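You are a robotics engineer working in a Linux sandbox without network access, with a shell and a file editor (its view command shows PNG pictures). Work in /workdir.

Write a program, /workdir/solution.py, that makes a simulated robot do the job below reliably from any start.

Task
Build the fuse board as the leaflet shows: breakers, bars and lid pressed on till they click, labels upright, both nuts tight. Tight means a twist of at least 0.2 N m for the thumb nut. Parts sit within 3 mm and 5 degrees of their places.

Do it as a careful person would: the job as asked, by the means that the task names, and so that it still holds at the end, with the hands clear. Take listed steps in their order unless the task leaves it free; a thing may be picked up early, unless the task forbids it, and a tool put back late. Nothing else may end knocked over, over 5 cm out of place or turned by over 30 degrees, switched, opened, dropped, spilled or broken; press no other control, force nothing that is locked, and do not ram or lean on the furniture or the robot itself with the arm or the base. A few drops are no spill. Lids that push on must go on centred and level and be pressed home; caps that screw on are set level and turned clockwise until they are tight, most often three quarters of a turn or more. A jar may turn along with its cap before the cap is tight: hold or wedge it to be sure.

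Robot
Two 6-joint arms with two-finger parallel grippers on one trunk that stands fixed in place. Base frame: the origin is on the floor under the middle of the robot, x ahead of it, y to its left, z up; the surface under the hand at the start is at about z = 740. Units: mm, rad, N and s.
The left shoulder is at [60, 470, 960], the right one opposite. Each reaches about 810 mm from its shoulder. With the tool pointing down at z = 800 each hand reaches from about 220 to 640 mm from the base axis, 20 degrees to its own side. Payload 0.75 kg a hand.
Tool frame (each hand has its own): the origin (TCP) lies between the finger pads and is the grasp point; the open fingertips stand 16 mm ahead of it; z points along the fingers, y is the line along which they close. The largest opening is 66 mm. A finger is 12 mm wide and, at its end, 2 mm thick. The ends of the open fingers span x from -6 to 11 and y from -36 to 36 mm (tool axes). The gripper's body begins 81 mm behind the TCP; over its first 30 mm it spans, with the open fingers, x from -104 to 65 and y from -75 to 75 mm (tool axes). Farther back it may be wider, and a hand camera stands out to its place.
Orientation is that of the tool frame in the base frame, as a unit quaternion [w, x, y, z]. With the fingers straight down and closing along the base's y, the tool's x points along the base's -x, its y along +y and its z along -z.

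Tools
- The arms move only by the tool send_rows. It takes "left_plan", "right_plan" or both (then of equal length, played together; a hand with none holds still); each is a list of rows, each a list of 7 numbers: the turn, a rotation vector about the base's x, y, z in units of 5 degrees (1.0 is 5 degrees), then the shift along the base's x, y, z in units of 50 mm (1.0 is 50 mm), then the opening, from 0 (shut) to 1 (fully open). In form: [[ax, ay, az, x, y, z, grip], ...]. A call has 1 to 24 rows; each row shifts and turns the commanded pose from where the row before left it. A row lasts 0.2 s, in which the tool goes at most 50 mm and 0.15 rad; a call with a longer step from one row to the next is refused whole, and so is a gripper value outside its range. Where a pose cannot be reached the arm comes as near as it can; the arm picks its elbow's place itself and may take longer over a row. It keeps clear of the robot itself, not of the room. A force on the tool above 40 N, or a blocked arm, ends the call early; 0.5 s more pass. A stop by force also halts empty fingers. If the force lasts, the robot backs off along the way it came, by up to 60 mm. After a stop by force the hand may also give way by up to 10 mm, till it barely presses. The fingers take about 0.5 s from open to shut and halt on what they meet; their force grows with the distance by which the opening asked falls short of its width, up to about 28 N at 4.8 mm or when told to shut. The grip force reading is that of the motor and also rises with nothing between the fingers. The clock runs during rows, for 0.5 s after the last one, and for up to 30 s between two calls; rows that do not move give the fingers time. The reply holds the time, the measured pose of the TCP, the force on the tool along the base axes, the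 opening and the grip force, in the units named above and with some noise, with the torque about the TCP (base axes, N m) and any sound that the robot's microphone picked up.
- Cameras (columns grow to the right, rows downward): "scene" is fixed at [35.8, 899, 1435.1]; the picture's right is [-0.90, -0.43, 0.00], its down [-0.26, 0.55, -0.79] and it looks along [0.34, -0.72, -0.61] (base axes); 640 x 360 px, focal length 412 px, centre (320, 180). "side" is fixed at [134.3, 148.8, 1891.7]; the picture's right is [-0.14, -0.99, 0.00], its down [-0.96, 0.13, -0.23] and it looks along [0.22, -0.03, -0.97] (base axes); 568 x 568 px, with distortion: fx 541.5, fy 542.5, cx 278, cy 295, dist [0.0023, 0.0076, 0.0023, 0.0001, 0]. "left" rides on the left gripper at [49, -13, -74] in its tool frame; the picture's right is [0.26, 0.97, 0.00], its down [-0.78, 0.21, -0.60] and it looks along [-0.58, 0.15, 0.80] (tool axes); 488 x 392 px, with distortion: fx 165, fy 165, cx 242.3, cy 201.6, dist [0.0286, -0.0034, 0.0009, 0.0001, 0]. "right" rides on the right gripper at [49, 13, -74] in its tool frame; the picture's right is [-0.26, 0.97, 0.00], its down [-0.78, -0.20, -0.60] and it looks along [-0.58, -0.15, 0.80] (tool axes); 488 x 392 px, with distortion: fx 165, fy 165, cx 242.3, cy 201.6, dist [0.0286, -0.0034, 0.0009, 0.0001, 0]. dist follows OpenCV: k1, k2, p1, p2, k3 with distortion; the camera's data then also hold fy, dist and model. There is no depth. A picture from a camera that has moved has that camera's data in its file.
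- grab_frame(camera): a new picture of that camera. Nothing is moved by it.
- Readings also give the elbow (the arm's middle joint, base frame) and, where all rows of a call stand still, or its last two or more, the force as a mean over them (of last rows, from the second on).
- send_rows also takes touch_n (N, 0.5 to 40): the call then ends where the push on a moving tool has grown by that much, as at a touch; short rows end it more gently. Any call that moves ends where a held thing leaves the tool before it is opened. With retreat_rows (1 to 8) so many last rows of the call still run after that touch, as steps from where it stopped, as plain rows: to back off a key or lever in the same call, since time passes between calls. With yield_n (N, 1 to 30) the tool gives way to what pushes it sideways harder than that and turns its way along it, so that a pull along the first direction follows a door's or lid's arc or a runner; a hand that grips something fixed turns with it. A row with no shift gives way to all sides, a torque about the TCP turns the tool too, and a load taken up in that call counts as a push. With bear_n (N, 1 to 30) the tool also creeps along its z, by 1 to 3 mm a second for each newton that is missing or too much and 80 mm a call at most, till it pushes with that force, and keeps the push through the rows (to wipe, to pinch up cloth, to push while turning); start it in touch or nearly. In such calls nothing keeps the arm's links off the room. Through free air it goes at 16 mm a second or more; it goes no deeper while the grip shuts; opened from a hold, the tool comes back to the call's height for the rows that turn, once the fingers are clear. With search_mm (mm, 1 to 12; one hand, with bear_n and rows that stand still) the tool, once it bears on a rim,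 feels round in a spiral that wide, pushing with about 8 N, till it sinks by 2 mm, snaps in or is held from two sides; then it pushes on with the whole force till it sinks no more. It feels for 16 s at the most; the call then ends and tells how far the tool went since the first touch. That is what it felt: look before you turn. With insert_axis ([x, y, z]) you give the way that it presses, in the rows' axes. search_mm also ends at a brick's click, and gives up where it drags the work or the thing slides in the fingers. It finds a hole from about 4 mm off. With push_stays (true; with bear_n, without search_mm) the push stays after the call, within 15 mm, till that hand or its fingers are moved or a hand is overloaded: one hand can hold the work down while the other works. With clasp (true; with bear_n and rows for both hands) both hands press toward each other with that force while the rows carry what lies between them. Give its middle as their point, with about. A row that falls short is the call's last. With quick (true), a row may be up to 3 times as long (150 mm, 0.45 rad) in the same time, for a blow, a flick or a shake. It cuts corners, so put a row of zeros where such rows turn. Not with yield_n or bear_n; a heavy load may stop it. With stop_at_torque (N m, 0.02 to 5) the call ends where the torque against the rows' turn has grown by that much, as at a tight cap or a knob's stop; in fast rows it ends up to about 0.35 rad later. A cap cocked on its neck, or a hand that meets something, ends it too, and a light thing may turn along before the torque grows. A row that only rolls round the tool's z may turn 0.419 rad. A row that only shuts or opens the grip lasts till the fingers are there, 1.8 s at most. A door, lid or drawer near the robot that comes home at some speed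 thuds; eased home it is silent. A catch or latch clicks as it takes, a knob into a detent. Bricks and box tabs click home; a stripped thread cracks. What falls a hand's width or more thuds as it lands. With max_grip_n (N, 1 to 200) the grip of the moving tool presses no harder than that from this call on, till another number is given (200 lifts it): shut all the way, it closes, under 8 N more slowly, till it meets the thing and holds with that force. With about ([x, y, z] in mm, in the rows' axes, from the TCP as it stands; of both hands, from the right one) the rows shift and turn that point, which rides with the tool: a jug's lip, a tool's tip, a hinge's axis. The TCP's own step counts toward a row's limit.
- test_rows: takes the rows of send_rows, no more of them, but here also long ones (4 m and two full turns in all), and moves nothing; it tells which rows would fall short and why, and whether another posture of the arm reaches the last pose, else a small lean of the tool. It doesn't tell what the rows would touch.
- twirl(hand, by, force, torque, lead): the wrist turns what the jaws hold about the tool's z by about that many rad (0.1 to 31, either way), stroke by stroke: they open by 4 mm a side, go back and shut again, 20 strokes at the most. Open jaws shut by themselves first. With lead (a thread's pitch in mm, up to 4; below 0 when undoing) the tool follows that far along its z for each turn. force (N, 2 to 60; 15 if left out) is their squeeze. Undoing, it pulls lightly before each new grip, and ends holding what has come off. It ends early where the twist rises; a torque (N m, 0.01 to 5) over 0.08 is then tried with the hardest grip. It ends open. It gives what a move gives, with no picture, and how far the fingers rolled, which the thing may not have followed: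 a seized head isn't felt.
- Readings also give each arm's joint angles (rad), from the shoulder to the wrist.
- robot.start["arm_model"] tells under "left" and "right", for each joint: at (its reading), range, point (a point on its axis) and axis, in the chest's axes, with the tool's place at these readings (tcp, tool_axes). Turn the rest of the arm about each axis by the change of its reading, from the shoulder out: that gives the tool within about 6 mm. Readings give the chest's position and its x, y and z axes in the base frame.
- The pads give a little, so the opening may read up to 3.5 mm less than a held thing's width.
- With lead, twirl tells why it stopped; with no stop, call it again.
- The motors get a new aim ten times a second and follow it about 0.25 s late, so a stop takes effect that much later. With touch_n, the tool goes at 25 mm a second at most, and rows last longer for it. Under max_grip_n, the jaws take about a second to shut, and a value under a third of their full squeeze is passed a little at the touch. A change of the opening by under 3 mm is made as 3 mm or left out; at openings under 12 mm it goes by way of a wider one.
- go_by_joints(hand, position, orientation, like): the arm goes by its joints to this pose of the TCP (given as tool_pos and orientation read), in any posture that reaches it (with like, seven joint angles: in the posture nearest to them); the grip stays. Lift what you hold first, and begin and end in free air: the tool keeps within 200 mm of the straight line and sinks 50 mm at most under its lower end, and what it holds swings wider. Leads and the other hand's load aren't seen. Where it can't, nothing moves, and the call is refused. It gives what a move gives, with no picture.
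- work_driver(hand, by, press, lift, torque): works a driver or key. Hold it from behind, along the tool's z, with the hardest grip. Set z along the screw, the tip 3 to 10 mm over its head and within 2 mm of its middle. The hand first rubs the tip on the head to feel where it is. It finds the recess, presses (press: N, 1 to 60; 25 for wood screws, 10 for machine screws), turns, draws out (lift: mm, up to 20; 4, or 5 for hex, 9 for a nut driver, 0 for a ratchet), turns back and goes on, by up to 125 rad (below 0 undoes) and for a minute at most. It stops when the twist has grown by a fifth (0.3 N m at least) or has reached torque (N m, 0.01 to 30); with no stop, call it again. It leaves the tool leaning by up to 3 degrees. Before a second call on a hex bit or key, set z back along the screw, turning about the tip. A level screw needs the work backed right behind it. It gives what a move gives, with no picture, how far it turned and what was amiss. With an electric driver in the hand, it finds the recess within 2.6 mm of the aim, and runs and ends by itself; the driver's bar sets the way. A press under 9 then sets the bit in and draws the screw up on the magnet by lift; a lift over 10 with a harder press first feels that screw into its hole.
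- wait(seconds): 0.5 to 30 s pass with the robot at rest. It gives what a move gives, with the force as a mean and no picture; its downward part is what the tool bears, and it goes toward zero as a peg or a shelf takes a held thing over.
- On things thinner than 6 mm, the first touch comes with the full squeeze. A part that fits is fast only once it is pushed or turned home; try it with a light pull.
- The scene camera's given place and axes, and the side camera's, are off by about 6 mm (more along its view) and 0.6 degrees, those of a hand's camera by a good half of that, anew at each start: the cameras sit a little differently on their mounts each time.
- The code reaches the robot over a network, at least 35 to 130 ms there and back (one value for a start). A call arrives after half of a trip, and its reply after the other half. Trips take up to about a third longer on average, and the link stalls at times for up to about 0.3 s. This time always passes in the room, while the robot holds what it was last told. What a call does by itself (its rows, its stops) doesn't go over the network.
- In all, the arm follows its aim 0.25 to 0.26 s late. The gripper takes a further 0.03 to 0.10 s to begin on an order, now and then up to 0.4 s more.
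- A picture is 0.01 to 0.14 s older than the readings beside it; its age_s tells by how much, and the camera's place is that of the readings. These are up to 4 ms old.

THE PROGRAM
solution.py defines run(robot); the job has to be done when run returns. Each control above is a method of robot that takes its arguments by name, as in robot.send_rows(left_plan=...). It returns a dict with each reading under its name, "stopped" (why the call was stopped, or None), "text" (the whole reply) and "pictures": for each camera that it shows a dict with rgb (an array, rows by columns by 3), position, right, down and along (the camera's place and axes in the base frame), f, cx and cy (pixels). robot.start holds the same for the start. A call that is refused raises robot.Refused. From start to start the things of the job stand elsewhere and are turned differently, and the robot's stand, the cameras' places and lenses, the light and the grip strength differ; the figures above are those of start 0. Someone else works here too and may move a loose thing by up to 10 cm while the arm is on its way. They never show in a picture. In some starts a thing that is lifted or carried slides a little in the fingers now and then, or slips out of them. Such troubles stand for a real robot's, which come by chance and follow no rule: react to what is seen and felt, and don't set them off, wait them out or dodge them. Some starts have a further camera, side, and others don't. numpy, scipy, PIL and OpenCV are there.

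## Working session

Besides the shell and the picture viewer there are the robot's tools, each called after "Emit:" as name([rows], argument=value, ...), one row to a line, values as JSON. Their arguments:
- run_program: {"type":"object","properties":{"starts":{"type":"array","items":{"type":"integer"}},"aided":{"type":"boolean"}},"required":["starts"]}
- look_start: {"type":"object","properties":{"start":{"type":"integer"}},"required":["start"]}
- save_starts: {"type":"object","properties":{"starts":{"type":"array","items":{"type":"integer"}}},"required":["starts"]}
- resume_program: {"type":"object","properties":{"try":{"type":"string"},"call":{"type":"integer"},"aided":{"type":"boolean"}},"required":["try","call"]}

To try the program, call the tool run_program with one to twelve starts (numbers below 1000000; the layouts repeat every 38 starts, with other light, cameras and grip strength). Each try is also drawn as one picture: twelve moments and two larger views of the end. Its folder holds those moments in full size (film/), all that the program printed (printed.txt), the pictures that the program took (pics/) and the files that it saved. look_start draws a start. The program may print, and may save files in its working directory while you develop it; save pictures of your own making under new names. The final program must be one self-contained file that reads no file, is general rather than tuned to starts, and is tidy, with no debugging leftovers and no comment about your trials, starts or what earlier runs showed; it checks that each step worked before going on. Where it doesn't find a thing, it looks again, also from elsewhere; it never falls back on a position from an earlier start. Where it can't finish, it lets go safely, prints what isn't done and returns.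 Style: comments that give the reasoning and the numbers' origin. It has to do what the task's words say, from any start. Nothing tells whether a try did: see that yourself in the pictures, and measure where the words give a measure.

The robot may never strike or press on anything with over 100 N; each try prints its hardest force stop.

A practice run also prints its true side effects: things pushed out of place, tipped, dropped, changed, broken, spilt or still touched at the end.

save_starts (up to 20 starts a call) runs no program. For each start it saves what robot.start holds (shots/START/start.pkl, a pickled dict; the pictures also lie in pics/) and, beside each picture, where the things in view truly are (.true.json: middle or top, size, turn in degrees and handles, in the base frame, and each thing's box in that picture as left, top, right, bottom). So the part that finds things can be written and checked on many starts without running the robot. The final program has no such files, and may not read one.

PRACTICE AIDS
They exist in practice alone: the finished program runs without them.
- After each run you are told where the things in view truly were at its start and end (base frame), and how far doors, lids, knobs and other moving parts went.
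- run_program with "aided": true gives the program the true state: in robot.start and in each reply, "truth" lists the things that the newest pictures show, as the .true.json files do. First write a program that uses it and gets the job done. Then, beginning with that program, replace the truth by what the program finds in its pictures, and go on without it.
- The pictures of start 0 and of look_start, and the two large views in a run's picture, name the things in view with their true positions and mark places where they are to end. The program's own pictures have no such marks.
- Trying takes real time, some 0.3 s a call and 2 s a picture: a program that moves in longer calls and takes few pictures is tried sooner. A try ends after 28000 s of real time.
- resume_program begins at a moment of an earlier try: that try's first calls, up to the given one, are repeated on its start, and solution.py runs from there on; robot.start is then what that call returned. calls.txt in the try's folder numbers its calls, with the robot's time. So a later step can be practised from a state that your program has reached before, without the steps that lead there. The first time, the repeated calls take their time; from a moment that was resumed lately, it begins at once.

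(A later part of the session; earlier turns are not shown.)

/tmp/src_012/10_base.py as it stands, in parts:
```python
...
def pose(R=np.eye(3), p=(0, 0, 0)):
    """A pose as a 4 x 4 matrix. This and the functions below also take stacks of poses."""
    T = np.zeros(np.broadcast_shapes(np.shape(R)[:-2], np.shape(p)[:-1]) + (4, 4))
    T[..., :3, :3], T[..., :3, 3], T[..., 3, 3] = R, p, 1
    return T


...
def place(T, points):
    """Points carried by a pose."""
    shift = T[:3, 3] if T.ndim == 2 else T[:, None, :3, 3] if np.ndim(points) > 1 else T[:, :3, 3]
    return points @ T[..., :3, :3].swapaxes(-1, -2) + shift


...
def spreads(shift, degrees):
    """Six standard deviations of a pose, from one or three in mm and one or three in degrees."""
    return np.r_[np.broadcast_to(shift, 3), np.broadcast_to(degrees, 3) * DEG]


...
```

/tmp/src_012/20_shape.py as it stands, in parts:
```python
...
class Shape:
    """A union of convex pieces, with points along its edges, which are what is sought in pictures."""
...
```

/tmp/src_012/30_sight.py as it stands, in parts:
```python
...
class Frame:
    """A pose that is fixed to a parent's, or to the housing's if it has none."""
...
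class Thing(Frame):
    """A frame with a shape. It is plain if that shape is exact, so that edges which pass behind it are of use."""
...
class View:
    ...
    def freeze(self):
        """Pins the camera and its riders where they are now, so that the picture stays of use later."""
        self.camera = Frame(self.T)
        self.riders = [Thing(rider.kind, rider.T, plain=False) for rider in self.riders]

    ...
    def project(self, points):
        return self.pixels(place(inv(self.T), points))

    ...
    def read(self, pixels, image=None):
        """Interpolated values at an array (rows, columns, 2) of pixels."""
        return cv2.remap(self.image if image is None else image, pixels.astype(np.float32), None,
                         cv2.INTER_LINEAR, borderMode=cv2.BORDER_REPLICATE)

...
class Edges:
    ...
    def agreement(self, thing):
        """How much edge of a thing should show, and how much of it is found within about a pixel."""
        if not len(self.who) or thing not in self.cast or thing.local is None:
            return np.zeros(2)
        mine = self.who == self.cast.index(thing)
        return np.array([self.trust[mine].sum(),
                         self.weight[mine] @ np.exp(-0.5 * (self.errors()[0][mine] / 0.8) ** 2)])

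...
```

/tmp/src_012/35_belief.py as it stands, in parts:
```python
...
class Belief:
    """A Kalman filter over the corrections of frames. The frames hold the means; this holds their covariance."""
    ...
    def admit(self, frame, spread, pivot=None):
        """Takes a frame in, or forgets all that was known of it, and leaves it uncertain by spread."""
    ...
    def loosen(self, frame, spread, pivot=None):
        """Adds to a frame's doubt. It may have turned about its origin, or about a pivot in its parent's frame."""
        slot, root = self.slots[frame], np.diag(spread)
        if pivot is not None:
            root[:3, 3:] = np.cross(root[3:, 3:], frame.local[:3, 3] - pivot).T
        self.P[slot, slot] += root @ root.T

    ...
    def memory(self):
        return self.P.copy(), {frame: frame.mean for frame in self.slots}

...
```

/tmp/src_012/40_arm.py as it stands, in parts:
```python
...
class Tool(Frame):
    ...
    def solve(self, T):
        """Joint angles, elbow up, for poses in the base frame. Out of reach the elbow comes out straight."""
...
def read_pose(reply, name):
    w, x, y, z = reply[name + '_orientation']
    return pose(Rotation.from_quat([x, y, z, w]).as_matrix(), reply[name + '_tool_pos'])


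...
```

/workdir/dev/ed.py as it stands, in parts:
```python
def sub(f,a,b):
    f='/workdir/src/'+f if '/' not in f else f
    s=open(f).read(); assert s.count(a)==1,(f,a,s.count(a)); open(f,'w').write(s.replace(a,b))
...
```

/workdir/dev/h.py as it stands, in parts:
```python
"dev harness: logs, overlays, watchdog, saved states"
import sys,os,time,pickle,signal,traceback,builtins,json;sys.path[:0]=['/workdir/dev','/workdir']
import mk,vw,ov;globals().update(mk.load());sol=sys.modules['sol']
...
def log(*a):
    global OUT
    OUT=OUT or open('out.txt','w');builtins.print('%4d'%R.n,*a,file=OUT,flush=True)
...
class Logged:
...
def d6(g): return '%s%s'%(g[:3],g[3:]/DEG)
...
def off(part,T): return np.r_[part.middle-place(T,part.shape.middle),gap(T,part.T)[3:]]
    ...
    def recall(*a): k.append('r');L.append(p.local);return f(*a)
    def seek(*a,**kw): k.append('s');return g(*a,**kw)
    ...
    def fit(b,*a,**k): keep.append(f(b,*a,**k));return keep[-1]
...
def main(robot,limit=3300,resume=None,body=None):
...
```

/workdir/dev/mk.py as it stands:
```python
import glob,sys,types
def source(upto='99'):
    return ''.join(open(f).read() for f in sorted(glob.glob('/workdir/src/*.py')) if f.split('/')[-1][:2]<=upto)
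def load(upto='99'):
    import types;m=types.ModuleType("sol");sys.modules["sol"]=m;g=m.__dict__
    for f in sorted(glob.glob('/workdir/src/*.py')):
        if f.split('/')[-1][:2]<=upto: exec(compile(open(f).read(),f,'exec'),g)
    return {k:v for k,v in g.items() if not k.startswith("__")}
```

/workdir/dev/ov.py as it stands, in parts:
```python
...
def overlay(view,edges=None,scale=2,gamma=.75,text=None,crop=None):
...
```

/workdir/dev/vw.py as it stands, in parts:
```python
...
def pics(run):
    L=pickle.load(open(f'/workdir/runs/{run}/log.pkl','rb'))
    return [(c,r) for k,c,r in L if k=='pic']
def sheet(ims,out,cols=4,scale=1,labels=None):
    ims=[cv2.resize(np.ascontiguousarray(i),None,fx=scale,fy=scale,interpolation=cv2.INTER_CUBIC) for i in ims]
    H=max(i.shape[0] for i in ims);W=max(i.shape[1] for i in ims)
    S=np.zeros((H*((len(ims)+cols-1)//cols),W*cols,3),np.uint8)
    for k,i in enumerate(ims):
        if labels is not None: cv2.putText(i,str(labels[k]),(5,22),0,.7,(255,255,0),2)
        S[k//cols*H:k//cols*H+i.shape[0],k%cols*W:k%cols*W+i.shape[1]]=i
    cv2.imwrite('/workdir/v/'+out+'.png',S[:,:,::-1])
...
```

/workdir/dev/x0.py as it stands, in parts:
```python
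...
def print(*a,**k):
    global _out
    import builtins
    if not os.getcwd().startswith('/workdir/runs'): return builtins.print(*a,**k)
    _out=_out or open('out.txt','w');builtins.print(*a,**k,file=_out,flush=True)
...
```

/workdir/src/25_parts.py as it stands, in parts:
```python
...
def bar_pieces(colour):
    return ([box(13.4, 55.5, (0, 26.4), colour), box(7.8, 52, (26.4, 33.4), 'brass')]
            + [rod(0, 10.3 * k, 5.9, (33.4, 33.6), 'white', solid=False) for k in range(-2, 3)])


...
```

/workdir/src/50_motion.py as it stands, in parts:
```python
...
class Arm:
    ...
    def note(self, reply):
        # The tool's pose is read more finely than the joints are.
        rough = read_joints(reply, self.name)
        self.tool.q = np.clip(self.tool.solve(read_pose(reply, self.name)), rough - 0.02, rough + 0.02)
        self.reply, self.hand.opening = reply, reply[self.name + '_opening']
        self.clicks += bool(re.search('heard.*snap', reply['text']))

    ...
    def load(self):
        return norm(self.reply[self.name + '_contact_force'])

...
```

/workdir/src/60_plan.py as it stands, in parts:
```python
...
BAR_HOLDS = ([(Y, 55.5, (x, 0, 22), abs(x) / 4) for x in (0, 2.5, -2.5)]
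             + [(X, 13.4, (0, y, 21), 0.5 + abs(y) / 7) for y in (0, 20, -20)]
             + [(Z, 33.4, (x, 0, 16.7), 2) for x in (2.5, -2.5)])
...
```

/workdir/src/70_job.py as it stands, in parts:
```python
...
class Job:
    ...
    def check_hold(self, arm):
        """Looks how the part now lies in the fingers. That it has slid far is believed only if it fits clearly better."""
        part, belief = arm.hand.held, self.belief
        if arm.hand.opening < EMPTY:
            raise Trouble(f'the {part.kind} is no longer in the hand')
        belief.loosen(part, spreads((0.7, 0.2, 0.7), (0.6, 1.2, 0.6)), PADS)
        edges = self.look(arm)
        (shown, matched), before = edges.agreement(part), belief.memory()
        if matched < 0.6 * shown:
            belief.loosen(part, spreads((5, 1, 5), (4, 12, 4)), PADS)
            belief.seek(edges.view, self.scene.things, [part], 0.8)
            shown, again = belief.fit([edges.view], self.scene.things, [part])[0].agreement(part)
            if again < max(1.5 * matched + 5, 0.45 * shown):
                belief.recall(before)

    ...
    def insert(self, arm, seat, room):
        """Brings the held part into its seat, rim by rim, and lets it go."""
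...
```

```bash
cd /workdir; cat > /tmp/c5.py <<'E'
import sys,pickle,re;sys.path.insert(0,'/workdir/dev')
from h import *
import vw,ov
def case(run,st,n,k,kind,show=False):
    L={e[0]:e for e in pickle.load(open(f'/workdir/runs/{run}/log.pkl','rb'))};J=pickle.load(open(f'/workdir/runs/{run}/st/{st}.pkl','rb'));S=J.scene;hd=S.hands[k]
    line=[l for l in open(f'/workdir/runs/{run}/out.txt') if l.startswith('%4d    look'%n)][0];o=np.array(re.sub(r'[\[\]]',' ',line.split('part')[1]).split(),float)
    r=L[n-1][3];hd.tool.q=hd.tool.solve(read_pose(r,k));hd.opening=r[k+'_opening'];pic=dict(L[n][4]['pic']);pic['rgb']=cv2.imdecode(pic['rgb'],1)
    for p in S.parts: p.shape=SHAPES[p.kind]
    p=[p for p in S.parts if p.kind==kind][0];p.local=None
    for _ in range(2): S.belief.loosen(hd.tool,np.repeat([0,.003],6));S.see(hd,pic)
    seat=S.housing.T@[T for kk,T in SEATS if kk==kind][0];T=pose(rot(o[3:]*DEG),place(seat,p.shape.middle)+o[:3])@pose(p=-p.shape.middle)
    p.local,p.parent,hd.held=inv(hd.tool.T)@T,hd.tool,p;B=S.belief;B.admit(p,spreads((1,.4,1),(.8,1.5,.8)),PADS)
    L0=p.local;mem=B.memory();d=lambda A:d6(gap(L0@pose(p=place(inv(L0),PADS)),A@pose(p=place(inv(L0),PADS))))
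    print(run,n,kind);ims=[]
    for hgt in (.2,.7,1.2,1.8):
        p.shape=Shape([box(13.4,55.5,(0,26.4),'blue' if kind=='neutral' else 'green'),box(7.8,52,(26.4,33.4),'brass')]+[rod(0,10.3*k,5.9,(33.4,33.4+hgt),'white',solid=False) for k in range(-2,3)],2)
        B.recall(mem);B.admit(p,spreads((1.2,.6,1.2),(.8,1.5,.8)),PADS)
        e=S.see(hd,pic);a=e.agreement(p);t='  h%.1f narrow %d/%d %s'%(hgt,a[1],a[0],d(p.local));m2=B.memory()
        c=e.view.project(p.middle).astype(int)*2;im=ov.overlay(e.view,e,2);x0=np.clip(c[0]-180,0,im.shape[1]-360);y0=np.clip(c[1]-150,0,im.shape[0]-300)
        if hgt==1.2: ims.append(im[y0:y0+300,x0:x0+360]);ims.append(cv2.resize(pic['rgb'],None,fx=2,fy=2,interpolation=cv2.INTER_CUBIC)[y0:y0+300,x0:x0+360])
        for sp in (((5,1.5,5),(1,2,1)),((5,1.5,5),(4,12,4))):
            B.recall(m2);B.loosen(p,spreads(*sp),PADS);B.seek(e.view,S.things,[p],.8);a=B.fit([e.view],S.things,[p])[0].agreement(p);t+=' | %d/%d %s'%(a[1],a[0],d(p.local))
        print(t)
    return ims
ims=sum([case('012_start0',181,205,'left','earth'),case('012_start19',23,53,'left','neutral'),case('012_start19',107,139,'left','earth'),case('012_start0',151,174,'left','neutral')],[])
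vw.sheet(ims,'a',4,1,list('abcdefgh'))
E
./py /tmp/c5.py
```

```text
012_start0 205 earth
  h0.2 narrow 156/223 [-0.3  0.4  0. ][ 1.  -3.9  0.6] | 159/222 [-0.4  0.5 -0.1][ 1.6 -5.5  0.8] | 166/246 [-0.8  0.4 -1.3][  1.9 -11.    1.1]
  h0.7 narrow 123/192 [-0.4  0.4 -0.1][ 0.9 -4.   0.6] | 126/216 [-1.   0.5 -0.1][ 1.2 -7.5  0.8] | 138/215 [-1.2  0.3 -0.9][  2.3 -10.7   1.4]
  h1.2 narrow 112/186 [-0.7  0.3  0.2][ 0.8 -3.6  0.6] | 118/186 [-0.9  0.4  0.4][ 1.6 -5.1  1. ] | 130/205 [-1.5  0.3 -0.4][  2.  -10.8   1.4]
  h1.8 narrow 101/179 [-1.   0.2  0.4][ 0.7 -3.7  0.8] | 110/180 [-1.5  0.3  1.1][ 1.4 -5.2  1.3] | 124/200 [-2.2  0.4  0.5][  1.4 -10.9   1.3]
012_start19 53 neutral
  h0.2 narrow 115/229 [ 2.1  1.1 -5.5][ 0.4 -1.6  0.4] | 170/223 [ 0.6  2.6 -3.3][ 1.5 -6.2  0.6] | 171/223 [ 0.6  2.6 -3.4][ 2.  -7.   0.8]
  h0.7 narrow 100/209 [ 1.8  1.1 -4.9][ 0.  -1.4  0.2] | 140/193 [ 0.4  2.6 -2.7][ 1.3 -5.3  0.7] | 136/215 [-0.   2.8 -3.6][  1.2 -13.1   0.3]
  h1.2 narrow 97/206 [ 1.3  1.2 -4.1][-0.  -1.4  0.2] | 122/179 [-0.1  2.6 -2. ][ 0.8 -5.2  0.5] | 119/204 [-0.3  2.7 -3.1][  1.8 -13.2   0.4]
  h1.8 narrow 101/198 [ 0.4  1.8 -2.6][ 0.  -1.7  0.3] | 124/186 [-0.4  2.7 -1.2][ 0.1 -2.6  0.3] | 110/200 [-0.9  2.8 -2.3][  1.7 -13.3   0.2]
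012_start19 139 earth
  h0.2 narrow 162/253 [-0.1 -0.6  0.4][ 1.  -0.7  0.2] | 172/246 [-0.6 -0.7 -1.4][ 1.9 -7.4 -0.1] | 170/263 [-1.  -0.5 -2.6][  2.4 -14.9  -1. ]
  h0.7 narrow 134/223 [-0.3 -0.7  0.4][ 1.  -0.4  0.4] | 144/214 [-0.9 -0.8 -1.1][ 1.8 -7.3  0.1] | 136/219 [-1.5 -0.5 -2. ][  2.4 -14.5  -1.3]
  h1.2 narrow 119/210 [-0.6 -0.8  1. ][0.8 0.2 0.2] | 130/201 [-1.4 -0.9 -0.5][ 1.3 -7.1 -0.1] | 131/216 [-1.8 -0.7 -1.6][  2.2 -14.5  -1.3]
  h1.8 narrow 119/207 [-1.  -0.9  1.5][0.6 0.1 0.2] | 122/193 [-1.8 -0.9  0. ][ 1.2 -6.9 -0.4] | 123/211 [-2.  -0.8 -1.4][  2.5 -14.4  -1.1]
012_start0 174 neutral
  h0.2 narrow 78/235 [ 0.1 -0.  -0.9][ 0.3  0.7 -0.2] | 135/225 [-1.5  0.1 -1.7][1.3 7.1 0.5] | 136/226 [-1.6  0.2 -1.6][1.6 7.6 0.8]
  h0.7 narrow 78/210 [ 0.3  0.  -1.1][ 0.3  0.1 -0. ] | 111/202 [-1.3  0.1 -1.3][0.8 5.8 0.4] | 115/203 [-1.4  0.1 -1.2][1.1 6.4 0.5]
  h1.2 narrow 70/197 [ 0.8  0.2 -1.6][ 0.5 -1.   0.3] | 115/193 [-1.2  0.  -1. ][0.6 5.  0.3] | 118/194 [-1.4  0.1 -0.7][0.7 5.8 0.3]
  h1.8 narrow 98/195 [-0.7 -0.  -1. ][0.3 3.3 0. ] | 110/192 [-1.   0.  -0.7][0.2 4.4 0.1] | 110/192 [-1.1  0.  -0.7][0.3 4.5 0.2]
```

View /workdir/v/a.png

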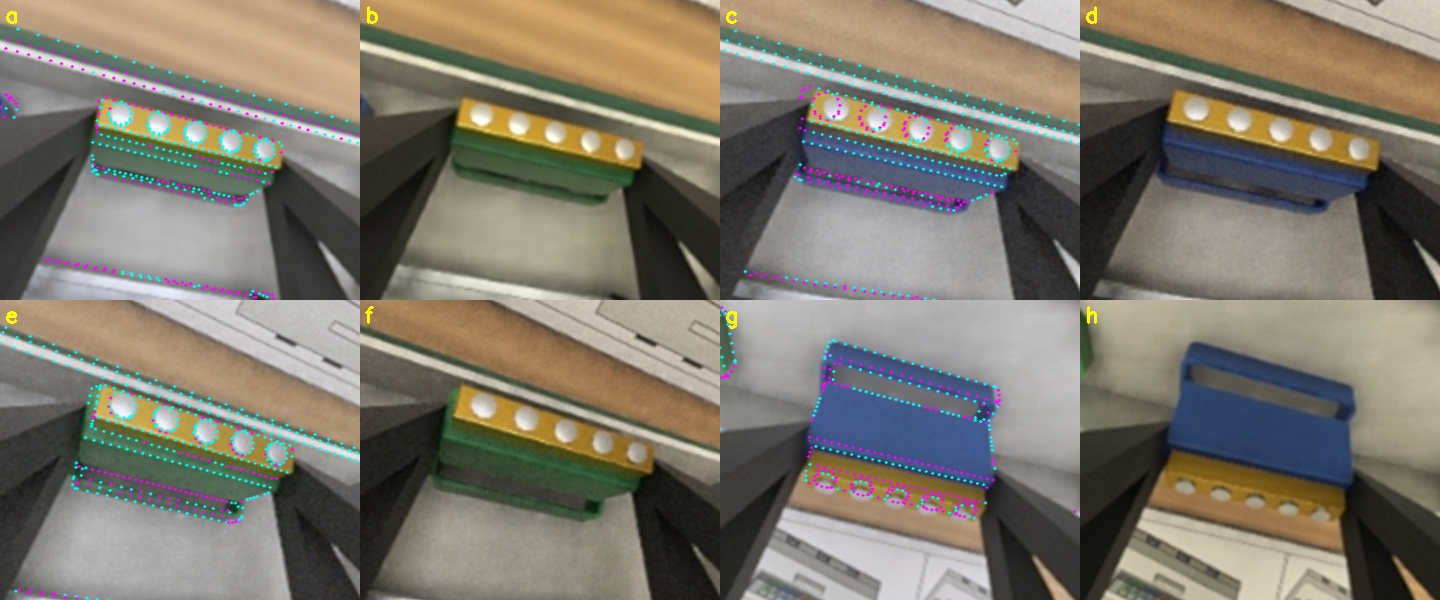

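```bash
cd /workdir; cat > /tmp/c6.py <<'E'
import sys,pickle,re;sys.path.insert(0,'/workdir/dev')
from h import *
import vw,ov
def case(run,st,n,k,kind):
    L={e[0]:e for e in pickle.load(open(f'/workdir/runs/{run}/log.pkl','rb'))};J=pickle.load(open(f'/workdir/runs/{run}/st/{st}.pkl','rb'));S=J.scene;hd=S.hands[k]
    line=[l for l in open(f'/workdir/runs/{run}/out.txt') if l.startswith('%4d    look'%n)][0];o=np.array(re.sub(r'[\[\]]',' ',line.split('part')[1]).split(),float)
    r=L[n-1][3];hd.tool.q=hd.tool.solve(read_pose(r,k));hd.opening=r[k+'_opening'];pic=dict(L[n][4]['pic']);pic['rgb']=cv2.imdecode(pic['rgb'],1)
    for p in S.parts: p.shape=SHAPES[p.kind]
    p=[p for p in S.parts if p.kind==kind][0];p.local=None
    for _ in range(2): S.belief.loosen(hd.tool,np.repeat([0,.003],6));e=S.see(hd,pic)
    view=e.view;view.freeze()
    seat=S.housing.T@[T for kk,T in SEATS if kk==kind][0];T=pose(rot(o[3:]*DEG),place(seat,p.shape.middle)+o[:3])@pose(p=-p.shape.middle)
    H=Frame(hd.tool.T);return dict(view=view,H=H,L=inv(H.T)@T,kind=kind,others=[Thing(t.kind,t.T) for t in S.things])
C=[case('012_start0',181,205,'left','earth'),case('012_start19',23,53,'left','neutral'),case('012_start19',107,139,'left','earth'),case('012_start0',151,174,'left','neutral')]
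d=lambda L0,A:d6(gap(L0@pose(p=place(inv(L0),PADS)),A@pose(p=place(inv(L0),PADS))))
def shape(v,col): 
    w,l,h,bw,bl,bh,pitch,dia,sh=v
    return Shape([box(w,l,(0,h),col),box(bw,bl,(h,bh),'brass')]+[rod(0,pitch*k,dia,(bh,bh+sh),'white',solid=False) for k in range(-2,3)],2)
def ev(v,pr=False):
    tot=0;sh={k:shape(v,c) for k,c in(('neutral','blue'),('earth','green'))}
    for c in C:
        p=Thing(c['kind'],c.get('S',c['L']),c['H']);p.shape=sh[c['kind']];B=Belief();B.admit(p,spreads((3,1.5,3),(1,1.5,1)),PADS)
        if 'S' not in c: B.seek(c['view'],c['others']+[p],[p],.8);B.fit([c['view']],c['others']+[p],[p]);c['S']=p.local;continue
        a=B.fit([c['view']],c['others']+[p],[p],4)[0].agreement(p);tot+=a[1]/a[0]-.0004*(gap(c['L'],p.local)[4]/DEG)**2
        if pr: print('   %d/%d'%(a[1],a[0]),d(c['L'],p.local))
    return tot
v=np.array([13.4,55.5,26.4,7.8,52,33.4,10.3,5.9,.2]);ev(v);best=ev(v,1);print(best)
for st in(.6,.6,.3,.3):
    for i in range(9):
        for s in(1,-1):
            ok=False
            while 1:
                u=v.copy();u[i]+=s*st*(.25 if i==6 else 1)
                if u[8]<.1: break
                m=ev(u)
                if m>best: best,v,ok=m,u,True
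                else: break
            if ok: break
    print(best,v.round(2).tolist(),flush=True)
ev(v,1)
E
time ./py /tmp/c6.py; sed -n '/== trip/,$p' /tmp/mock1/out.txt | sed -n '18,60p' | cut -c1-170; tail -3 /tmp/m1.txt
```

```text
   159/222 [-0.3  0.4 -0.1][ 1.8 -4.9  0.9]
   171/222 [ 0.7  2.7 -3.5][ 1.4 -6.8  0.6]
   171/244 [-0.6 -0.7 -1.3][ 1.9 -7.9 -0.3]
   135/226 [-1.6  0.1 -1.6][1.5 7.5 0.7]
2.7177491121262176
2.898865416543345 [14.0, 54.9, 26.4, 9.0, 52.6, 33.4, 10.3, 5.9, 0.2]
2.920312097003519 [14.6, 54.9, 27.0, 9.0, 52.6, 33.4, 10.3, 5.9, 0.2]
2.9300054697765026 [14.6, 54.9, 27.3, 9.0, 52.6, 33.4, 10.23, 5.9, 0.2]
2.9300054697765026 [14.6, 54.9, 27.3, 9.0, 52.6, 33.4, 10.23, 5.9, 0.2]
   178/219 [-0.1  0.4 -0.2][ 1.6 -4.1  0.9]
   192/222 [ 0.4  3.  -2.8][-0.4 -6.3 -0.1]
   184/244 [-0.7 -0.6 -0.8][ 1.6 -6.8 -0.4]
   125/226 [-1.6  0.1 -1.9][1.3 6.3 0.6]
 201     hold [ 0.   0.1 -0. ][-0.   0.   0.1] 
 202     line err [ 0.  0. -0.]  part [ 2.  -2.9 43.3][-0. -0. -0.]
 203    look l fixed 0.85 hand [-0.1 -0.  -0. ] trip 286/295 moved [-0. -0. -0.][ 0. -0.  0.]  part [ 2.  -3.  43.3][ 0. -0. -0.]
 203     hold [ 0.  0. -0.][ 0. -0. -0.] 
 204     line err [0. 0. 0.]  part [ 2.  -3.  38.3][ 0. -0. -0.]
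 205     line err [0. 0. 0.]  part [ 2.  -3.  23.3][ 0. -0. -0.]
 206     line err [-0. -0.  0.]  part [-0.  -0.  17.4][ 0. -0. -0.]
 207    look l fixed 0.84 hand [-0. -0. -0.] trip 272/284 moved [ 0. -0. -0.][-0.  -0.1 -0. ]  part [-0.  -0.  17.4][-0.  -0.1 -0. ]
 207     hold [-0. -0.  0.][0.1 0.  0. ] 
 208     line err [0. 0. 0.]  part [-0.1  0.  12.4][-0.  -0.1 -0. ]
 209     line err [0. 0. 1.]  part [-0.  0.  3.][-0.  -0.1 -0. ]
 210     press 12 F [0, 0, 0] z 69.1  part [-2.5  1.6 -3.1][ 0.4  0.5 -0. ]
 211     press 20 F [0, 0, 0] z 69.1  part [-2.5  1.6 -3.1][ 0.4  0.5 -0. ]
 212     press 27 F [0, 0, 0] z 69.1  part [-2.5  1.6 -3.1][ 0.4  0.5 -0. ]
 213     press 33 F [0, 0, 0] z 69.1  part [-2.5  1.6 -3.1][ 0.4  0.5 -0. ]
 214     press 39 F [0, 0, 0] z 69.1  part [-2.5  1.6 -3.1][ 0.4  0.5 -0. ]
 215    look l fixed 0.86 hand [-0. -0.  0.] trip 250/260 moved [-0.1 -0.   0. ][-0.  0. -0.]  part [-2.5  1.6 -3. ][ 0.4  0.6 -0. ]
 215     hold [ 0.  0. -0.][-0.1 -0.  -0. ] 
 218     line err [-0.2 -0.3  0. ] 
 218   inserted False
 219    look l fixed 0.85 hand [ 0.   0.  -0.1] trip 271/286 moved [-0.1  0.1 10.2][-0.   0.2  0.1] 
 221    look l fixed 0.86 hand [ 0.   0.1 -0. ] trip 251/270 moved [ 0.  -0.   0.5][ 0.  0. -0.] 
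 221   lies_in True [-2.6  1.7  7.7][ 0.4  0.7 -0. ]
 221   thumb
 223    look l fixed 0.84 hand [-0.  -0.   0.1] trip 229/243 moved [-0.1 -0.   0. ][0.  0.1 0. ] 
 224     line err [ 0.   0.1 -0. ] 
 225     press 12 F [0, 0, 0] z 78.1 
 227     line err [-0.  -0.1  0. ] 
 228    look l fixed 0.85 hand [ 0. -0.  0.] trip 241/258 moved [ 0.1 -0.   0. ][ 0.  -0.1  0. ] 
 230    look l fixed 0.87 hand [ 0.   0.  -0.1] trip 251/271 moved [ 0.  0. -0.][-0.  -0.1  0. ] 
 230   lies_in True [-2.6  1.6  7.7][0.4 0.6 0. ]
 230  pick trip left cost 9 at [-2.5 37.6 49.6] tilt 1 w 44 pad [ 0.   0.  58.5] lean 1 > 0 to [ 0. 36.  6.] True
 233    look l fixed 0.86 hand [-0. -0. -0.] trip 206/217 moved [ 0.  0. -0.][ 0. -0. -0.] 
 234     line err [0. 0. 0.] 
 235     line err [0.2 0.2 0. ] 
 236     holds 43.99999999999984 0
 238    look l fixed 0.86 hand [0. 0. 0.] trip 274/287 moved [-0.  -0.  -0.1][ 0.  0. -0.]  part [ 2.7 -4.9 84.9][-0.   0.1 -0.1]
 238     hold [-0.1 -0.1  0.2][0. 0. 0.] 
 239     line err [-0.1 -0.1  0. ]  part [ 2.  -3.1 43.3][-0.   0.1 -0.1]
 240    look l fixed 0.85 hand [-0. -0.  0.] trip 276/287 moved [-0.  -0.1  0. ][-0.2 -0.   0. ]  part [ 1.9 -3.2 43.3][-0.2  0.  -0.1]
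 240     hold [-0.  0. -0.][-0.  -0.2 -0. ] 
 241     line err [0.1 0.1 0. ]  part [ 2.1 -2.8 38.3][-0.2  0.  -0. ]
 242     line err [0.1 0.1 0. ]  part [ 2.1 -2.8 23.3][-0.2  0.  -0. ]
real	0m16.074s
user	0m15.372s
sys	0m0.123s
```

```bash
cd /workdir; grep -n "==\|inserted" runs/012_start0/out.txt | head -30; grep -n "==\|inserted" runs/012_start19/out.txt | head -20; ls runs/012_start0/st runs/012_start19/st; sed -n '/== earth/,/== sleeve/p' runs/012_start0/out.txt | grep look | cut -c1-150
```

```text
19:  25 == grommet t 72 wall 127 wait 60 pics 10
40:  46   inserted False
43:  47 == grommet t 114 wall 183 wait 110 pics 15
87:  93   inserted False
90:  94 == grommet t 194 wall 291 wait 209 pics 24
143: 150   inserted False
146: 151 == neutral t 294 wall 426 wait 336 pics 35
192: 181   inserted True
193: 181 == earth t 362 wall 508 wait 407 pics 43
7:  23 == neutral t 68 wall 129 wait 58 pics 9
85: 107   inserted True
86: 107 == earth t 242 wall 362 wait 277 pics 22
runs/012_start0/st:
151.pkl
181.pkl
25.pkl
47.pkl
94.pkl

runs/012_start19/st:
107.pkl
23.pkl
 184    look r fixed 0.64 hand [-1.   1.   0.4] earth 126/161 moved [-0.8  1.2 -0.1][-0.1 -0.   0.3] 
 190    look r fixed 0.47 hand [-1.3  1.5 -0.2] earth 86/128 moved [-1.7  1.8 -1.2][-0.1 -0.4 -0.1] 
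 197    look l fixed 0.48 hand [ 1.5 -0.5 -0.2] earth 102/150 moved [ 0.2 -1.  -0.1][ 0.   0.2 -0.6] 
 203    look l fixed 0.39 hand [ 0.1 -0.1  0.4] earth 62/122 moved [ 0.8 -0.2 -0.4][-0.2 -0.1 -0.3]  part [ 0.1  0.8 30.8][-0.3 -0.2 -0. ]
 205    look l fixed 0.37 hand [-0.3  0.9  0.1] earth 44/115 moved [-0.3  1.   1. ][-0.1 -0.3  0.1]  part [-1.7  1.5 15.8][-0.3 -0.1  0.3]
```

```bash
cd /workdir; cat > /tmp/c7.py <<'E'
import sys,pickle,re;sys.path.insert(0,'/workdir/dev')
from h import *
import vw,ov
def case(run,st,n,k,kind):
    L={e[0]:e for e in pickle.load(open(f'/workdir/runs/{run}/log.pkl','rb'))};J=pickle.load(open(f'/workdir/runs/{run}/st/{st}.pkl','rb'));S=J.scene;hd=S.hands[k]
    r=L[n-1][3];hd.tool.q=hd.tool.solve(read_pose(r,k));hd.opening=r[k+'_opening'];pic=dict(L[n][4]['pic']);pic['rgb']=cv2.imdecode(pic['rgb'],1)
    for p in S.parts: p.shape=SHAPES[p.kind]
    for _ in range(2): S.belief.loosen(hd.tool,np.repeat([0,.003],6));e=S.see(hd,pic)
    p=[p for p in S.parts if p.kind==kind][0];T0=p.T;a=e.agreement(p);cam=e.view.T[:3,3]-p.middle;t='%s %d cam %s %d/%d'%(run,n,cam,a[1],a[0])
    if p.seat: t+=' seat '+d6(off(p,p.seat.T))
    S.belief.loosen(p,spreads(2,5));e=S.belief.fit([e.view],S.things,[p],4,5)[0];a=e.agreement(p);print(t,'free %d/%d'%(a[1],a[0]),d6(off(p,T0)))
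    c=e.view.project(p.middle).astype(int)*3;im=ov.overlay(e.view,e,3);x0=np.clip(c[0]-180,0,im.shape[1]-360);y0=np.clip(c[1]-150,0,im.shape[0]-300)
    return im[y0:y0+300,x0:x0+360]
ims=[case('012_start0',181,n,k,kind) for n,k,kind in((184,'right','earth'),(203,'left','neutral'),(205,'left','neutral'))]
ns=[int(l[:4]) for l in open('/workdir/runs/012_start19/out.txt') if ' look l' in l and int(l[:4])>107];print(ns)
ims+=[case('012_start19',107,n,'left','neutral') for n in ns[-5:]]
vw.sheet(ims,'a',4,1,list('abcdefgh'))
E
time ./py /tmp/c7.py
```

```text
012_start0 184 cam [  2.4 -38.4 129.6] 151/208 free 159/203 [-0.1 -0.1  0.6][-2.7  0.6  0.6]
012_start0 203 cam [-32.  -84.9 135.1] 148/203 seat [-0.3  1.5 -0.5][-0.6  0.1 -0.1] free 150/202 [ 0.1  0.9 -1. ][ 0.3  1.2 -0.1]
012_start0 205 cam [-32.6 -84.3 119.1] 174/263 seat [-0.3  1.9 -0.6][-0.5  0.1 -0.2] free 177/262 [ 0.3  2.  -1.9][1.1 1.2 0.2]
[123, 129, 131, 135, 139]
012_start19 123 cam [-275.8  -72.5   54.9] 0/0 seat [0. 0. 0.][0. 0. 0.] free 0/0 [0. 0. 0.][0. 0. 0.]
012_start19 129 cam [-31.3 -74.7 124.4] 104/153 seat [-0.2  2.4 -0.8][-1.   0.5 -0.2] free 115/156 [-0.2  0.6 -1.2][ 0.1  2.1 -0.2]
012_start19 131 cam [-28.4 -72.5 107. ] 77/137 seat [ 0.4  0.2 -0.7][-0.7  0.5  0.2] free 88/140 [ 0.8  1.3 -1.9][-0.   0.1 -0.3]
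012_start19 135 cam [-31.6 -71.  101.7] 46/132 seat [-0.7  1.8  0.3][-0.2 -0.3 -0.2] free 87/131 [-1.4 -0.6  0.6][-2.5  4.4 -0.5]
012_start19 139 cam [-36.  -70.4 101.6] 75/130 seat [-0.1  1.5  0.8][-0.4  0.2 -0.3] free 88/127 [-0.9 -1.3  0.5][-2.7  2.8 -1. ]
real	0m24.615s
user	0m21.373s
sys	0m0.250s
```

View /workdir/v/a.png

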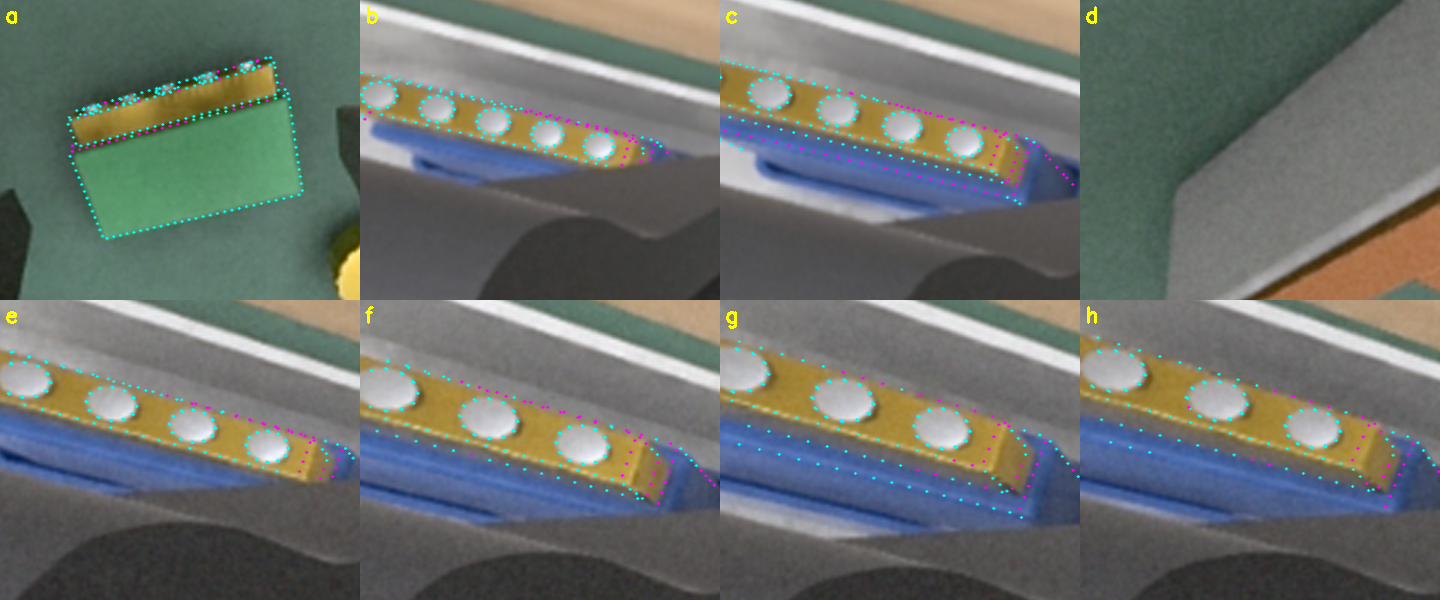

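```bash
cd /workdir; python3 - <<'E'
s=open('/tmp/c6.py').read()
s=s.replace("(bh,bh+sh)","(bh+sh-.1,bh+sh)").replace("5.9,.2])","5.9,1.2])").replace("-.0004*","-.001*")
open('/tmp/c6.py','w').write(s)
E
time ./py /tmp/c6.py
```

```text
   123/185 [-1.2  0.5  0.7][ 1.4 -4.8  0.9]
   139/192 [-0.1  2.8 -1.8][ 0.6 -3.2  0.4]
   141/202 [-1.6 -0.8 -0.2][ 1.6 -7.1 -0.5]
   123/195 [-1.3  0.1 -0.9][0.8 5.6 0.3]
2.604516080673185
2.8416451402241485 [14.0, 54.9, 27.0, 9.0, 53.2, 33.4, 10.3, 5.9, 0.6]
2.8757837840118645 [14.6, 54.9, 27.0, 9.0, 53.2, 33.4, 10.3, 5.9, 0.6]
2.8888325446823395 [14.9, 54.9, 27.0, 9.0, 53.2, 33.4, 10.3, 5.9, 0.9]
2.895620867549402 [14.6, 54.9, 27.0, 9.0, 53.2, 33.4, 10.23, 5.9, 0.9]
   143/186 [-0.6  0.4  0.3][ 1.3 -4.3  0.9]
   162/188 [ 0.1  3.1 -1.5][-0.5 -3.  -0.1]
   159/215 [-1.3 -0.7 -0.1][ 1.5 -6.6 -0.4]
   123/201 [-1.3  0.1 -1.3][0.7 4.7 0.2]
real	0m19.795s
user	0m16.890s
sys	0m0.192s
```

```bash
cd /workdir; cat > /tmp/e.py <<'E'
import sys;sys.path.insert(0,'/workdir/dev')
from ed import *
sub('25_parts',"""    return ([box(13.4, 55.5, (0, 26.4), colour), box(7.8, 52, (26.4, 33.4), 'brass')]
            + [rod(0, 10.3 * k, 5.9, (33.4, 33.6), 'white', solid=False) for k in range(-2, 3)])""",
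"""    return ([box(14, 55.3, (0, 26.8), colour), box(8.6, 53, (26.8, 33.4), 'brass')]
            + [rod(0, 10.3 * k, 5.9, (34.2, 34.3), 'white', solid=False) for k in range(-2, 3)])""")
sub('60_plan',"(X, 13.4, (0, y, 21)","(X, 14, (0, y, 21)")
sub('70_job',"spreads((5, 1, 5), (4, 12, 4))","spreads((5, 1.5, 5), (3, 9, 3))")
E
cat dev/ed.py; ./py /tmp/e.py; grep -n "34.2" src/25_parts.py; grep "==\|!!" /tmp/mock1/out.txt | cut -c1-150; tail -3 /tmp/m1.txt
cat > solution.py <<'E'
import sys;sys.path.insert(0,'/workdir/dev')
def run(robot):
    import h
    h.MOST[0]=6
    h.main(robot,2700)
E
```

```text
def sub(f,a,b):
    f='/workdir/src/'+f if '/' not in f else f
    s=open(f).read(); assert s.count(a)==1,(f,a,s.count(a)); open(f,'w').write(s.replace(a,b))
def cut(f,a,b,new):
    f='/workdir/src/'+f if '/' not in f else f
    s=open(f).read(); assert s.count(a)==1,(f,a,s.count(a));i=s.index(a);j=len(s) if b is None else s.index(b,i); open(f,'w').write(s[:i]+new+s[j:])
  20 == grommet t 18 wall 27 wait 5 pics 8
  37 == grommet t 34 wall 35 wait 10 pics 12
  53 == grommet t 49 wall 43 wait 16 pics 16
  70 == neutral t 65 wall 51 wait 22 pics 20
 100 == earth t 98 wall 62 wait 28 pics 25
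 131 == main t 137 wall 71 wait 33 pics 30
 178 == trip t 195 wall 85 wait 40 pics 38
 251 == orange t 265 wall 110 wait 56 pics 54
 287 == blue t 311 wall 121 wait 62 pics 60
 324 == blue t 359 wall 132 wait 66 pics 66
 359 == green t 404 wall 141 wait 70 pics 72
 379 == green t 424 wall 146 wait 73 pics 76
 398 == blank t 439 wall 150 wait 75 pics 80
 419 == comb t 462 wall 155 wait 78 pics 84
Traceback (most recent call last):
  File "/tmp/e.py", line 3, in <module>
    sub('25_parts',"""    return ([box(13.4, 55.5, (0, 26.4), colour), box(7.8, 52, (26.4, 33.4), 'brass')]
    ~~~^^^^^^^^^^^^^^^^^^^^^^^^^^^^^^^^^^^^^^^^^^^^^^^^^^^^^^^^^^^^^^^^^^^^^^^^^^^^^^^^^^^^^^^^^^^^^^^^^^^^
                + [rod(0, 10.3 * k, 5.9, (33.4, 33.6), 'white', solid=False) for k in range(-2, 3)])""",
                ^^^^^^^^^^^^^^^^^^^^^^^^^^^^^^^^^^^^^^^^^^^^^^^^^^^^^^^^^^^^^^^^^^^^^^^^^^^^^^^^^^^^^^^^
    """    return ([box(14, 55.3, (0, 26.8), colour), box(8.6, 53, (26.8, 33.4), 'brass')]
    ^^^^^^^^^^^^^^^^^^^^^^^^^^^^^^^^^^^^^^^^^^^^^^^^^^^^^^^^^^^^^^^^^^^^^^^^^^^^^^^^^^^^^^
                + [rod(0, 10.3 * k, 5.9, (34.2, 34.3), 'white', solid=False) for k in range(-2, 3)])""")
                ^^^^^^^^^^^^^^^^^^^^^^^^^^^^^^^^^^^^^^^^^^^^^^^^^^^^^^^^^^^^^^^^^^^^^^^^^^^^^^^^^^^^^^^^
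  File "/workdir/dev/ed.py", line 3, in sub
    s=open(f).read(); assert s.count(a)==1,(f,a,s.count(a)); open(f,'w').write(s.replace(a,b))
      ~~~~^^^
FileNotFoundError: [Errno 2] No such file or directory: '/workdir/src/25_parts'
```

```bash
cd /workdir; sed -i "s/f='\/workdir\/src\/'+f if '\/' not in f else f/f='\/workdir\/src\/'+f.replace('.py','')+'.py' if '\/' not in f else f/" dev/ed.py; ./py /tmp/e.py; grep -n "34.2" src/25_parts.py; for i in $(seq 100); do grep -q "end t" /tmp/mock1/out.txt && break; sleep 2; done; grep "==\|!!" /tmp/mock1/out.txt | tail -12| cut -c1-150; tail -8 /tmp/m1.txt | cut -c1-200
```

```text
53:            + [rod(0, 10.3 * k, 5.9, (34.2, 34.3), 'white', solid=False) for k in range(-2, 3)])
 100 == earth t 98 wall 62 wait 28 pics 25
 131 == main t 137 wall 71 wait 33 pics 30
 178 == trip t 195 wall 85 wait 40 pics 38
 251 == orange t 265 wall 110 wait 56 pics 54
 287 == blue t 311 wall 121 wait 62 pics 60
 324 == blue t 359 wall 132 wait 66 pics 66
 359 == green t 404 wall 141 wait 70 pics 72
 379 == green t 424 wall 146 wait 73 pics 76
 398 == blank t 439 wall 150 wait 75 pics 80
 419 == comb t 462 wall 155 wait 78 pics 84
 670 !! Not done: comb, sleeve, sleeve, cover, nut, nut, lid
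 670 !! end t 702 wall 405 wait 139 pics 145
670 Not done: comb, sleeve, sleeve, cover, nut, nut, lid
670 end t 702 wall 405 wait 139 pics 145
```

```bash
cd /workdir; sed -n '/== comb/,$p' /tmp/mock1/out.txt | cut -c1-190 | head -70; grep -n "comb\|snap" dev/mock.py
```

```text
 419 == comb t 462 wall 155 wait 78 pics 84
 419  pick comb left cost 10 at [-218.4   57.5   11.3] tilt 0 w 7 pad [13.   9.  25.2] lean 0 > 0 to [-50.4   0.   32. ] True
 423    look l fixed 0.69 hand [0.2 0.  0.2] comb 407/468 moved [ 0.3 -0.2 -0. ][-0. -0.  0.] 
 424     line err [ 0.1 -0.1  0.1] 
 425     line err [-0. -0. -0.] 
 426     holds 6.999999999999966 0
 428    look l fixed 0.85 hand [-0.   0.1 -0.2] comb 216/254 moved [-0.2  0.   0.8][ 0.  -0.1 -0. ]  part [-0.2  0.  42.8][ 0.  -0.1 -0. ]
 428     hold [-0.1  0.1 -1. ][0.1 0.1 0.1] 
 429     line err [ 0. -0.  0.]  part [-0.  -0.  18.3][ 0.  -0.1 -0. ]
 430    look l fixed 0.81 hand [-0.  0. -0.] comb 221/255 moved [ 0. -0.  0.][-0.   0.3  0. ]  part [ 0.  -0.1 18.4][ 0.   0.2 -0. ]
 430     hold [ 0.1  0.  -0. ][-0.  -0.3 -0. ] 
 431     line err [-0. -0.  0.]  part [ 0.  -0.  13.3][ 0.   0.2 -0. ]
 432     line err [ 0. -0.  4.]  part [ 0.1 -0.   3. ][ 0.   0.2 -0. ]
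 433     press 5 F [0, 0, 0] z 60.7  part [-2.3  2.1 -3.4][ 0.5  0.8 -0. ]
 434    look l fixed 0.78 hand [ 0.  0. -0.] comb 91/108 moved [ 0.1  0.  -0.1][ 0.  -0.3  0. ]  part [-2.3  2.  -3.5][0.6 0.6 0. ]
 434     hold [-0.  0.  0.][ 0.   0.3 -0. ] 
 437     line err [0.2 0.1 0. ] 
 437   inserted False
 438    look l fixed 0.85 hand [-0. -0.  0.] comb 107/406 moved [1.1 1.4 5.1][ 5.3 -3.3  0.9] 
 438     take comb True [-44.7   2.1  49.8] 384/429 gain 3006/1789 [-1.2 -1.4  7.3][-5.4  4.  -0.9]
 441    look l fixed 0.85 hand [-0.1 -0.1 -0. ] comb 323/419 moved [ 0.5 -0.  -0.2][ 0.3 -0.9 -0.2] 
 441   lies_in False [-1.9  2.   8.7][ 0.7  0.3 -0.2]
 441  pick comb left cost 12 at [-44.1   2.1  49.6] tilt 1 w 7 pad [13.   9.  25.2] lean 1 > 0 to [-50.4   0.1  32. ] True
 443    look l fixed 0.86 hand [0.  0.  0.1] comb 455/489 moved [-0.5 -0.   0. ][-0.1 -0.3  0.1] 
 444     line err [0.5 0.5 0. ] 
 445     line err [-0.5 -0.5  0. ] 
 446     holds 6.999999999999966 0
 448    look l fixed 0.83 hand [-0. -0.  0.] comb 370/421 moved [-0.2  0.   0.2][-0.1  0.4  0.1]  part [-0.2  0.  42.2][-0.1  0.4  0.1]
 448     hold [ 0.2  0.1 -0.2][ 0.1  0.4 -0.1] 
 449     line err [ 0. -0.  0.]  part [ 0.1  0.  18.3][-0.1  0.4  0.1]
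 450    look l fixed 0.84 hand [ 0. -0.  0.] comb 381/422 moved [ 0.1  0.  -0. ][-0.  -0.5 -0. ]  part [ 0.2  0.1 18.2][-0.1 -0.1  0.1]
 450     hold [-0.  0.  0.][ 0.  -0.5  0. ] 
 451     line err [0.1 0.1 0. ]  part [ 0.1  0.2 13.3][-0.1 -0.1  0.1]
 452     line err [0.1 0.1 4. ]  part [0.1 0.2 3.1][-0.1 -0.1  0.1]
 453     press 5 F [0, 0, 0] z 60.7  part [-2.3  2.2 -3.3][0.4 0.5 0.1]
 454    look l fixed 0.81 hand [ 0.  0. -0.] comb 284/317 moved [-0.   0.  -0.1][0.  0.1 0. ]  part [-2.3  2.2 -3.4][0.4 0.6 0.1]
 454     hold [ 0.  -0.   0.1][-0.   0.1 -0. ] 
 457     line err [0.2 0.1 0. ] 
 457   inserted False
 458    look l fixed 0.85 hand [-0. -0. -0.] comb 382/444 moved [ 0.4 -0.  11.2][-0.4 -0.5 -0.2] 
 460    look l fixed 0.84 hand [ 0.  0. -0.] comb 300/386 moved [-0.  -0.   0.7][ 0.1 -0.1  0. ] 
 460   lies_in False [-1.9  2.1  8.4][ 0.1 -0.1  0. ]
 460  pick comb left cost 13 at [-44.2   2.2  49.3] tilt 0 w 7 pad [13.   9.  25.2] lean 0 > 0 to [-50.4   0.1  32. ] True
 463    look l fixed 0.87 hand [0.1 0.1 0.1] comb 398/452 moved [-0.2  0.1  0. ][0.1 0.6 0.2] 
 464     line err [ 0. -0.  0.] 
 465     line err [0. 0. 0.] 
 466     holds 6.999999999999966 0
 468    look l fixed 0.86 hand [ 0. -0. -0.] comb 220/259 moved [-0.1  0.1  0.1][ 0.3  0.5 -0.1]  part [ 0.1  0.4 42.1][ 0.3  0.5 -0. ]
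 468     hold [ 0.  -0.1 -0.1][ 0.3 -0.5  0.1] 
 469     line err [-0.2 -0.2  0. ]  part [-0.2 -0.2 18.3][-0. -0. -0.]
 470    look l fixed 0.81 hand [0. 0. 0.] comb 221/257 moved [ 0.1 -0.   0.1][-0.1  0.5  0.1]  part [-0.1 -0.2 18.4][-0.1  0.5  0.1]
 470     hold [ 0.1 -0.  -0. ][-0.1 -0.4 -0.1] 
 471     line err [ 0. -0.  0.]  part [ 0.  -0.  13.3][-0. -0. -0.]
 472     line err [ 0.  -0.   4.1]  part [ 0.  -0.   3.1][-0. -0. -0.]
 473     press 5 F [0, 0, 0] z 60.7  part [-2.4  2.1 -3.3][0.5 0.6 0. ]
 474    look l fixed 0.78 hand [-0. -0. -0.] comb 97/116 moved [ 0.  -0.  -0.1][-0.  -0.3  0. ]  part [-2.4  2.1 -3.4][0.5 0.3 0. ]
 474     hold [-0. -0.  0.][-0.   0.3 -0. ] 
 477     line err [0.1 0.1 0. ] 
 477   inserted False
 478    look l fixed 0.86 hand [0. 0. 0.] comb 178/399 moved [-1.6  1.1  7.2][ 3.6  0.2 -1. ] 
 478     take comb True [-44.7   2.2  49.9] 382/424 gain 3000/1773 [ 1.5 -1.   5.2][-3.6  0.5  0.9]
 481    look l fixed 0.84 hand [-0.1 -0.1  0. ] comb 325/420 moved [ 0.4 -0.1 -0.2][ 0.1 -1.3 -0.2] 
 481   lies_in False [-2.   2.   8.8][ 0.7 -0.2 -0.3]
 481  pick comb left cost 15 at [-44.3   2.1  49.7] tilt 1 w 7 pad [13.   9.  25.2] lean 1 > 0 to [-50.4   0.1  32. ] True
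 483    look l fixed 0.88 hand [0. 0. 0.] comb 454/489 moved [-0.4 -0.   0. ][-0.  -0.1  0.2] 
 484     line err [0.1 0.2 0. ] 
 485     line err [0.3 0.4 0. ] 
 486     holds 6.999999999999966 0
 488    look l fixed 0.83 hand [-0.  0.  0.] comb 380/429 moved [-0.1 -0.1  0.2][-0.2  0.1 -0. ]  part [-0.2 -0.1 42.2][-0.2  0.1 -0. ]
 488     hold [ 0.1 -0.  -0.1][0.2 0.1 0. ] 
45:            if pen>12 and FITS[p.kind].clicks and not p.home and s.seat_of(p) is not None: p.home=True;s.text='heard: snap';a.tool.q=a.tool.joints(shifted(a.tool.T,-Z*3))
```

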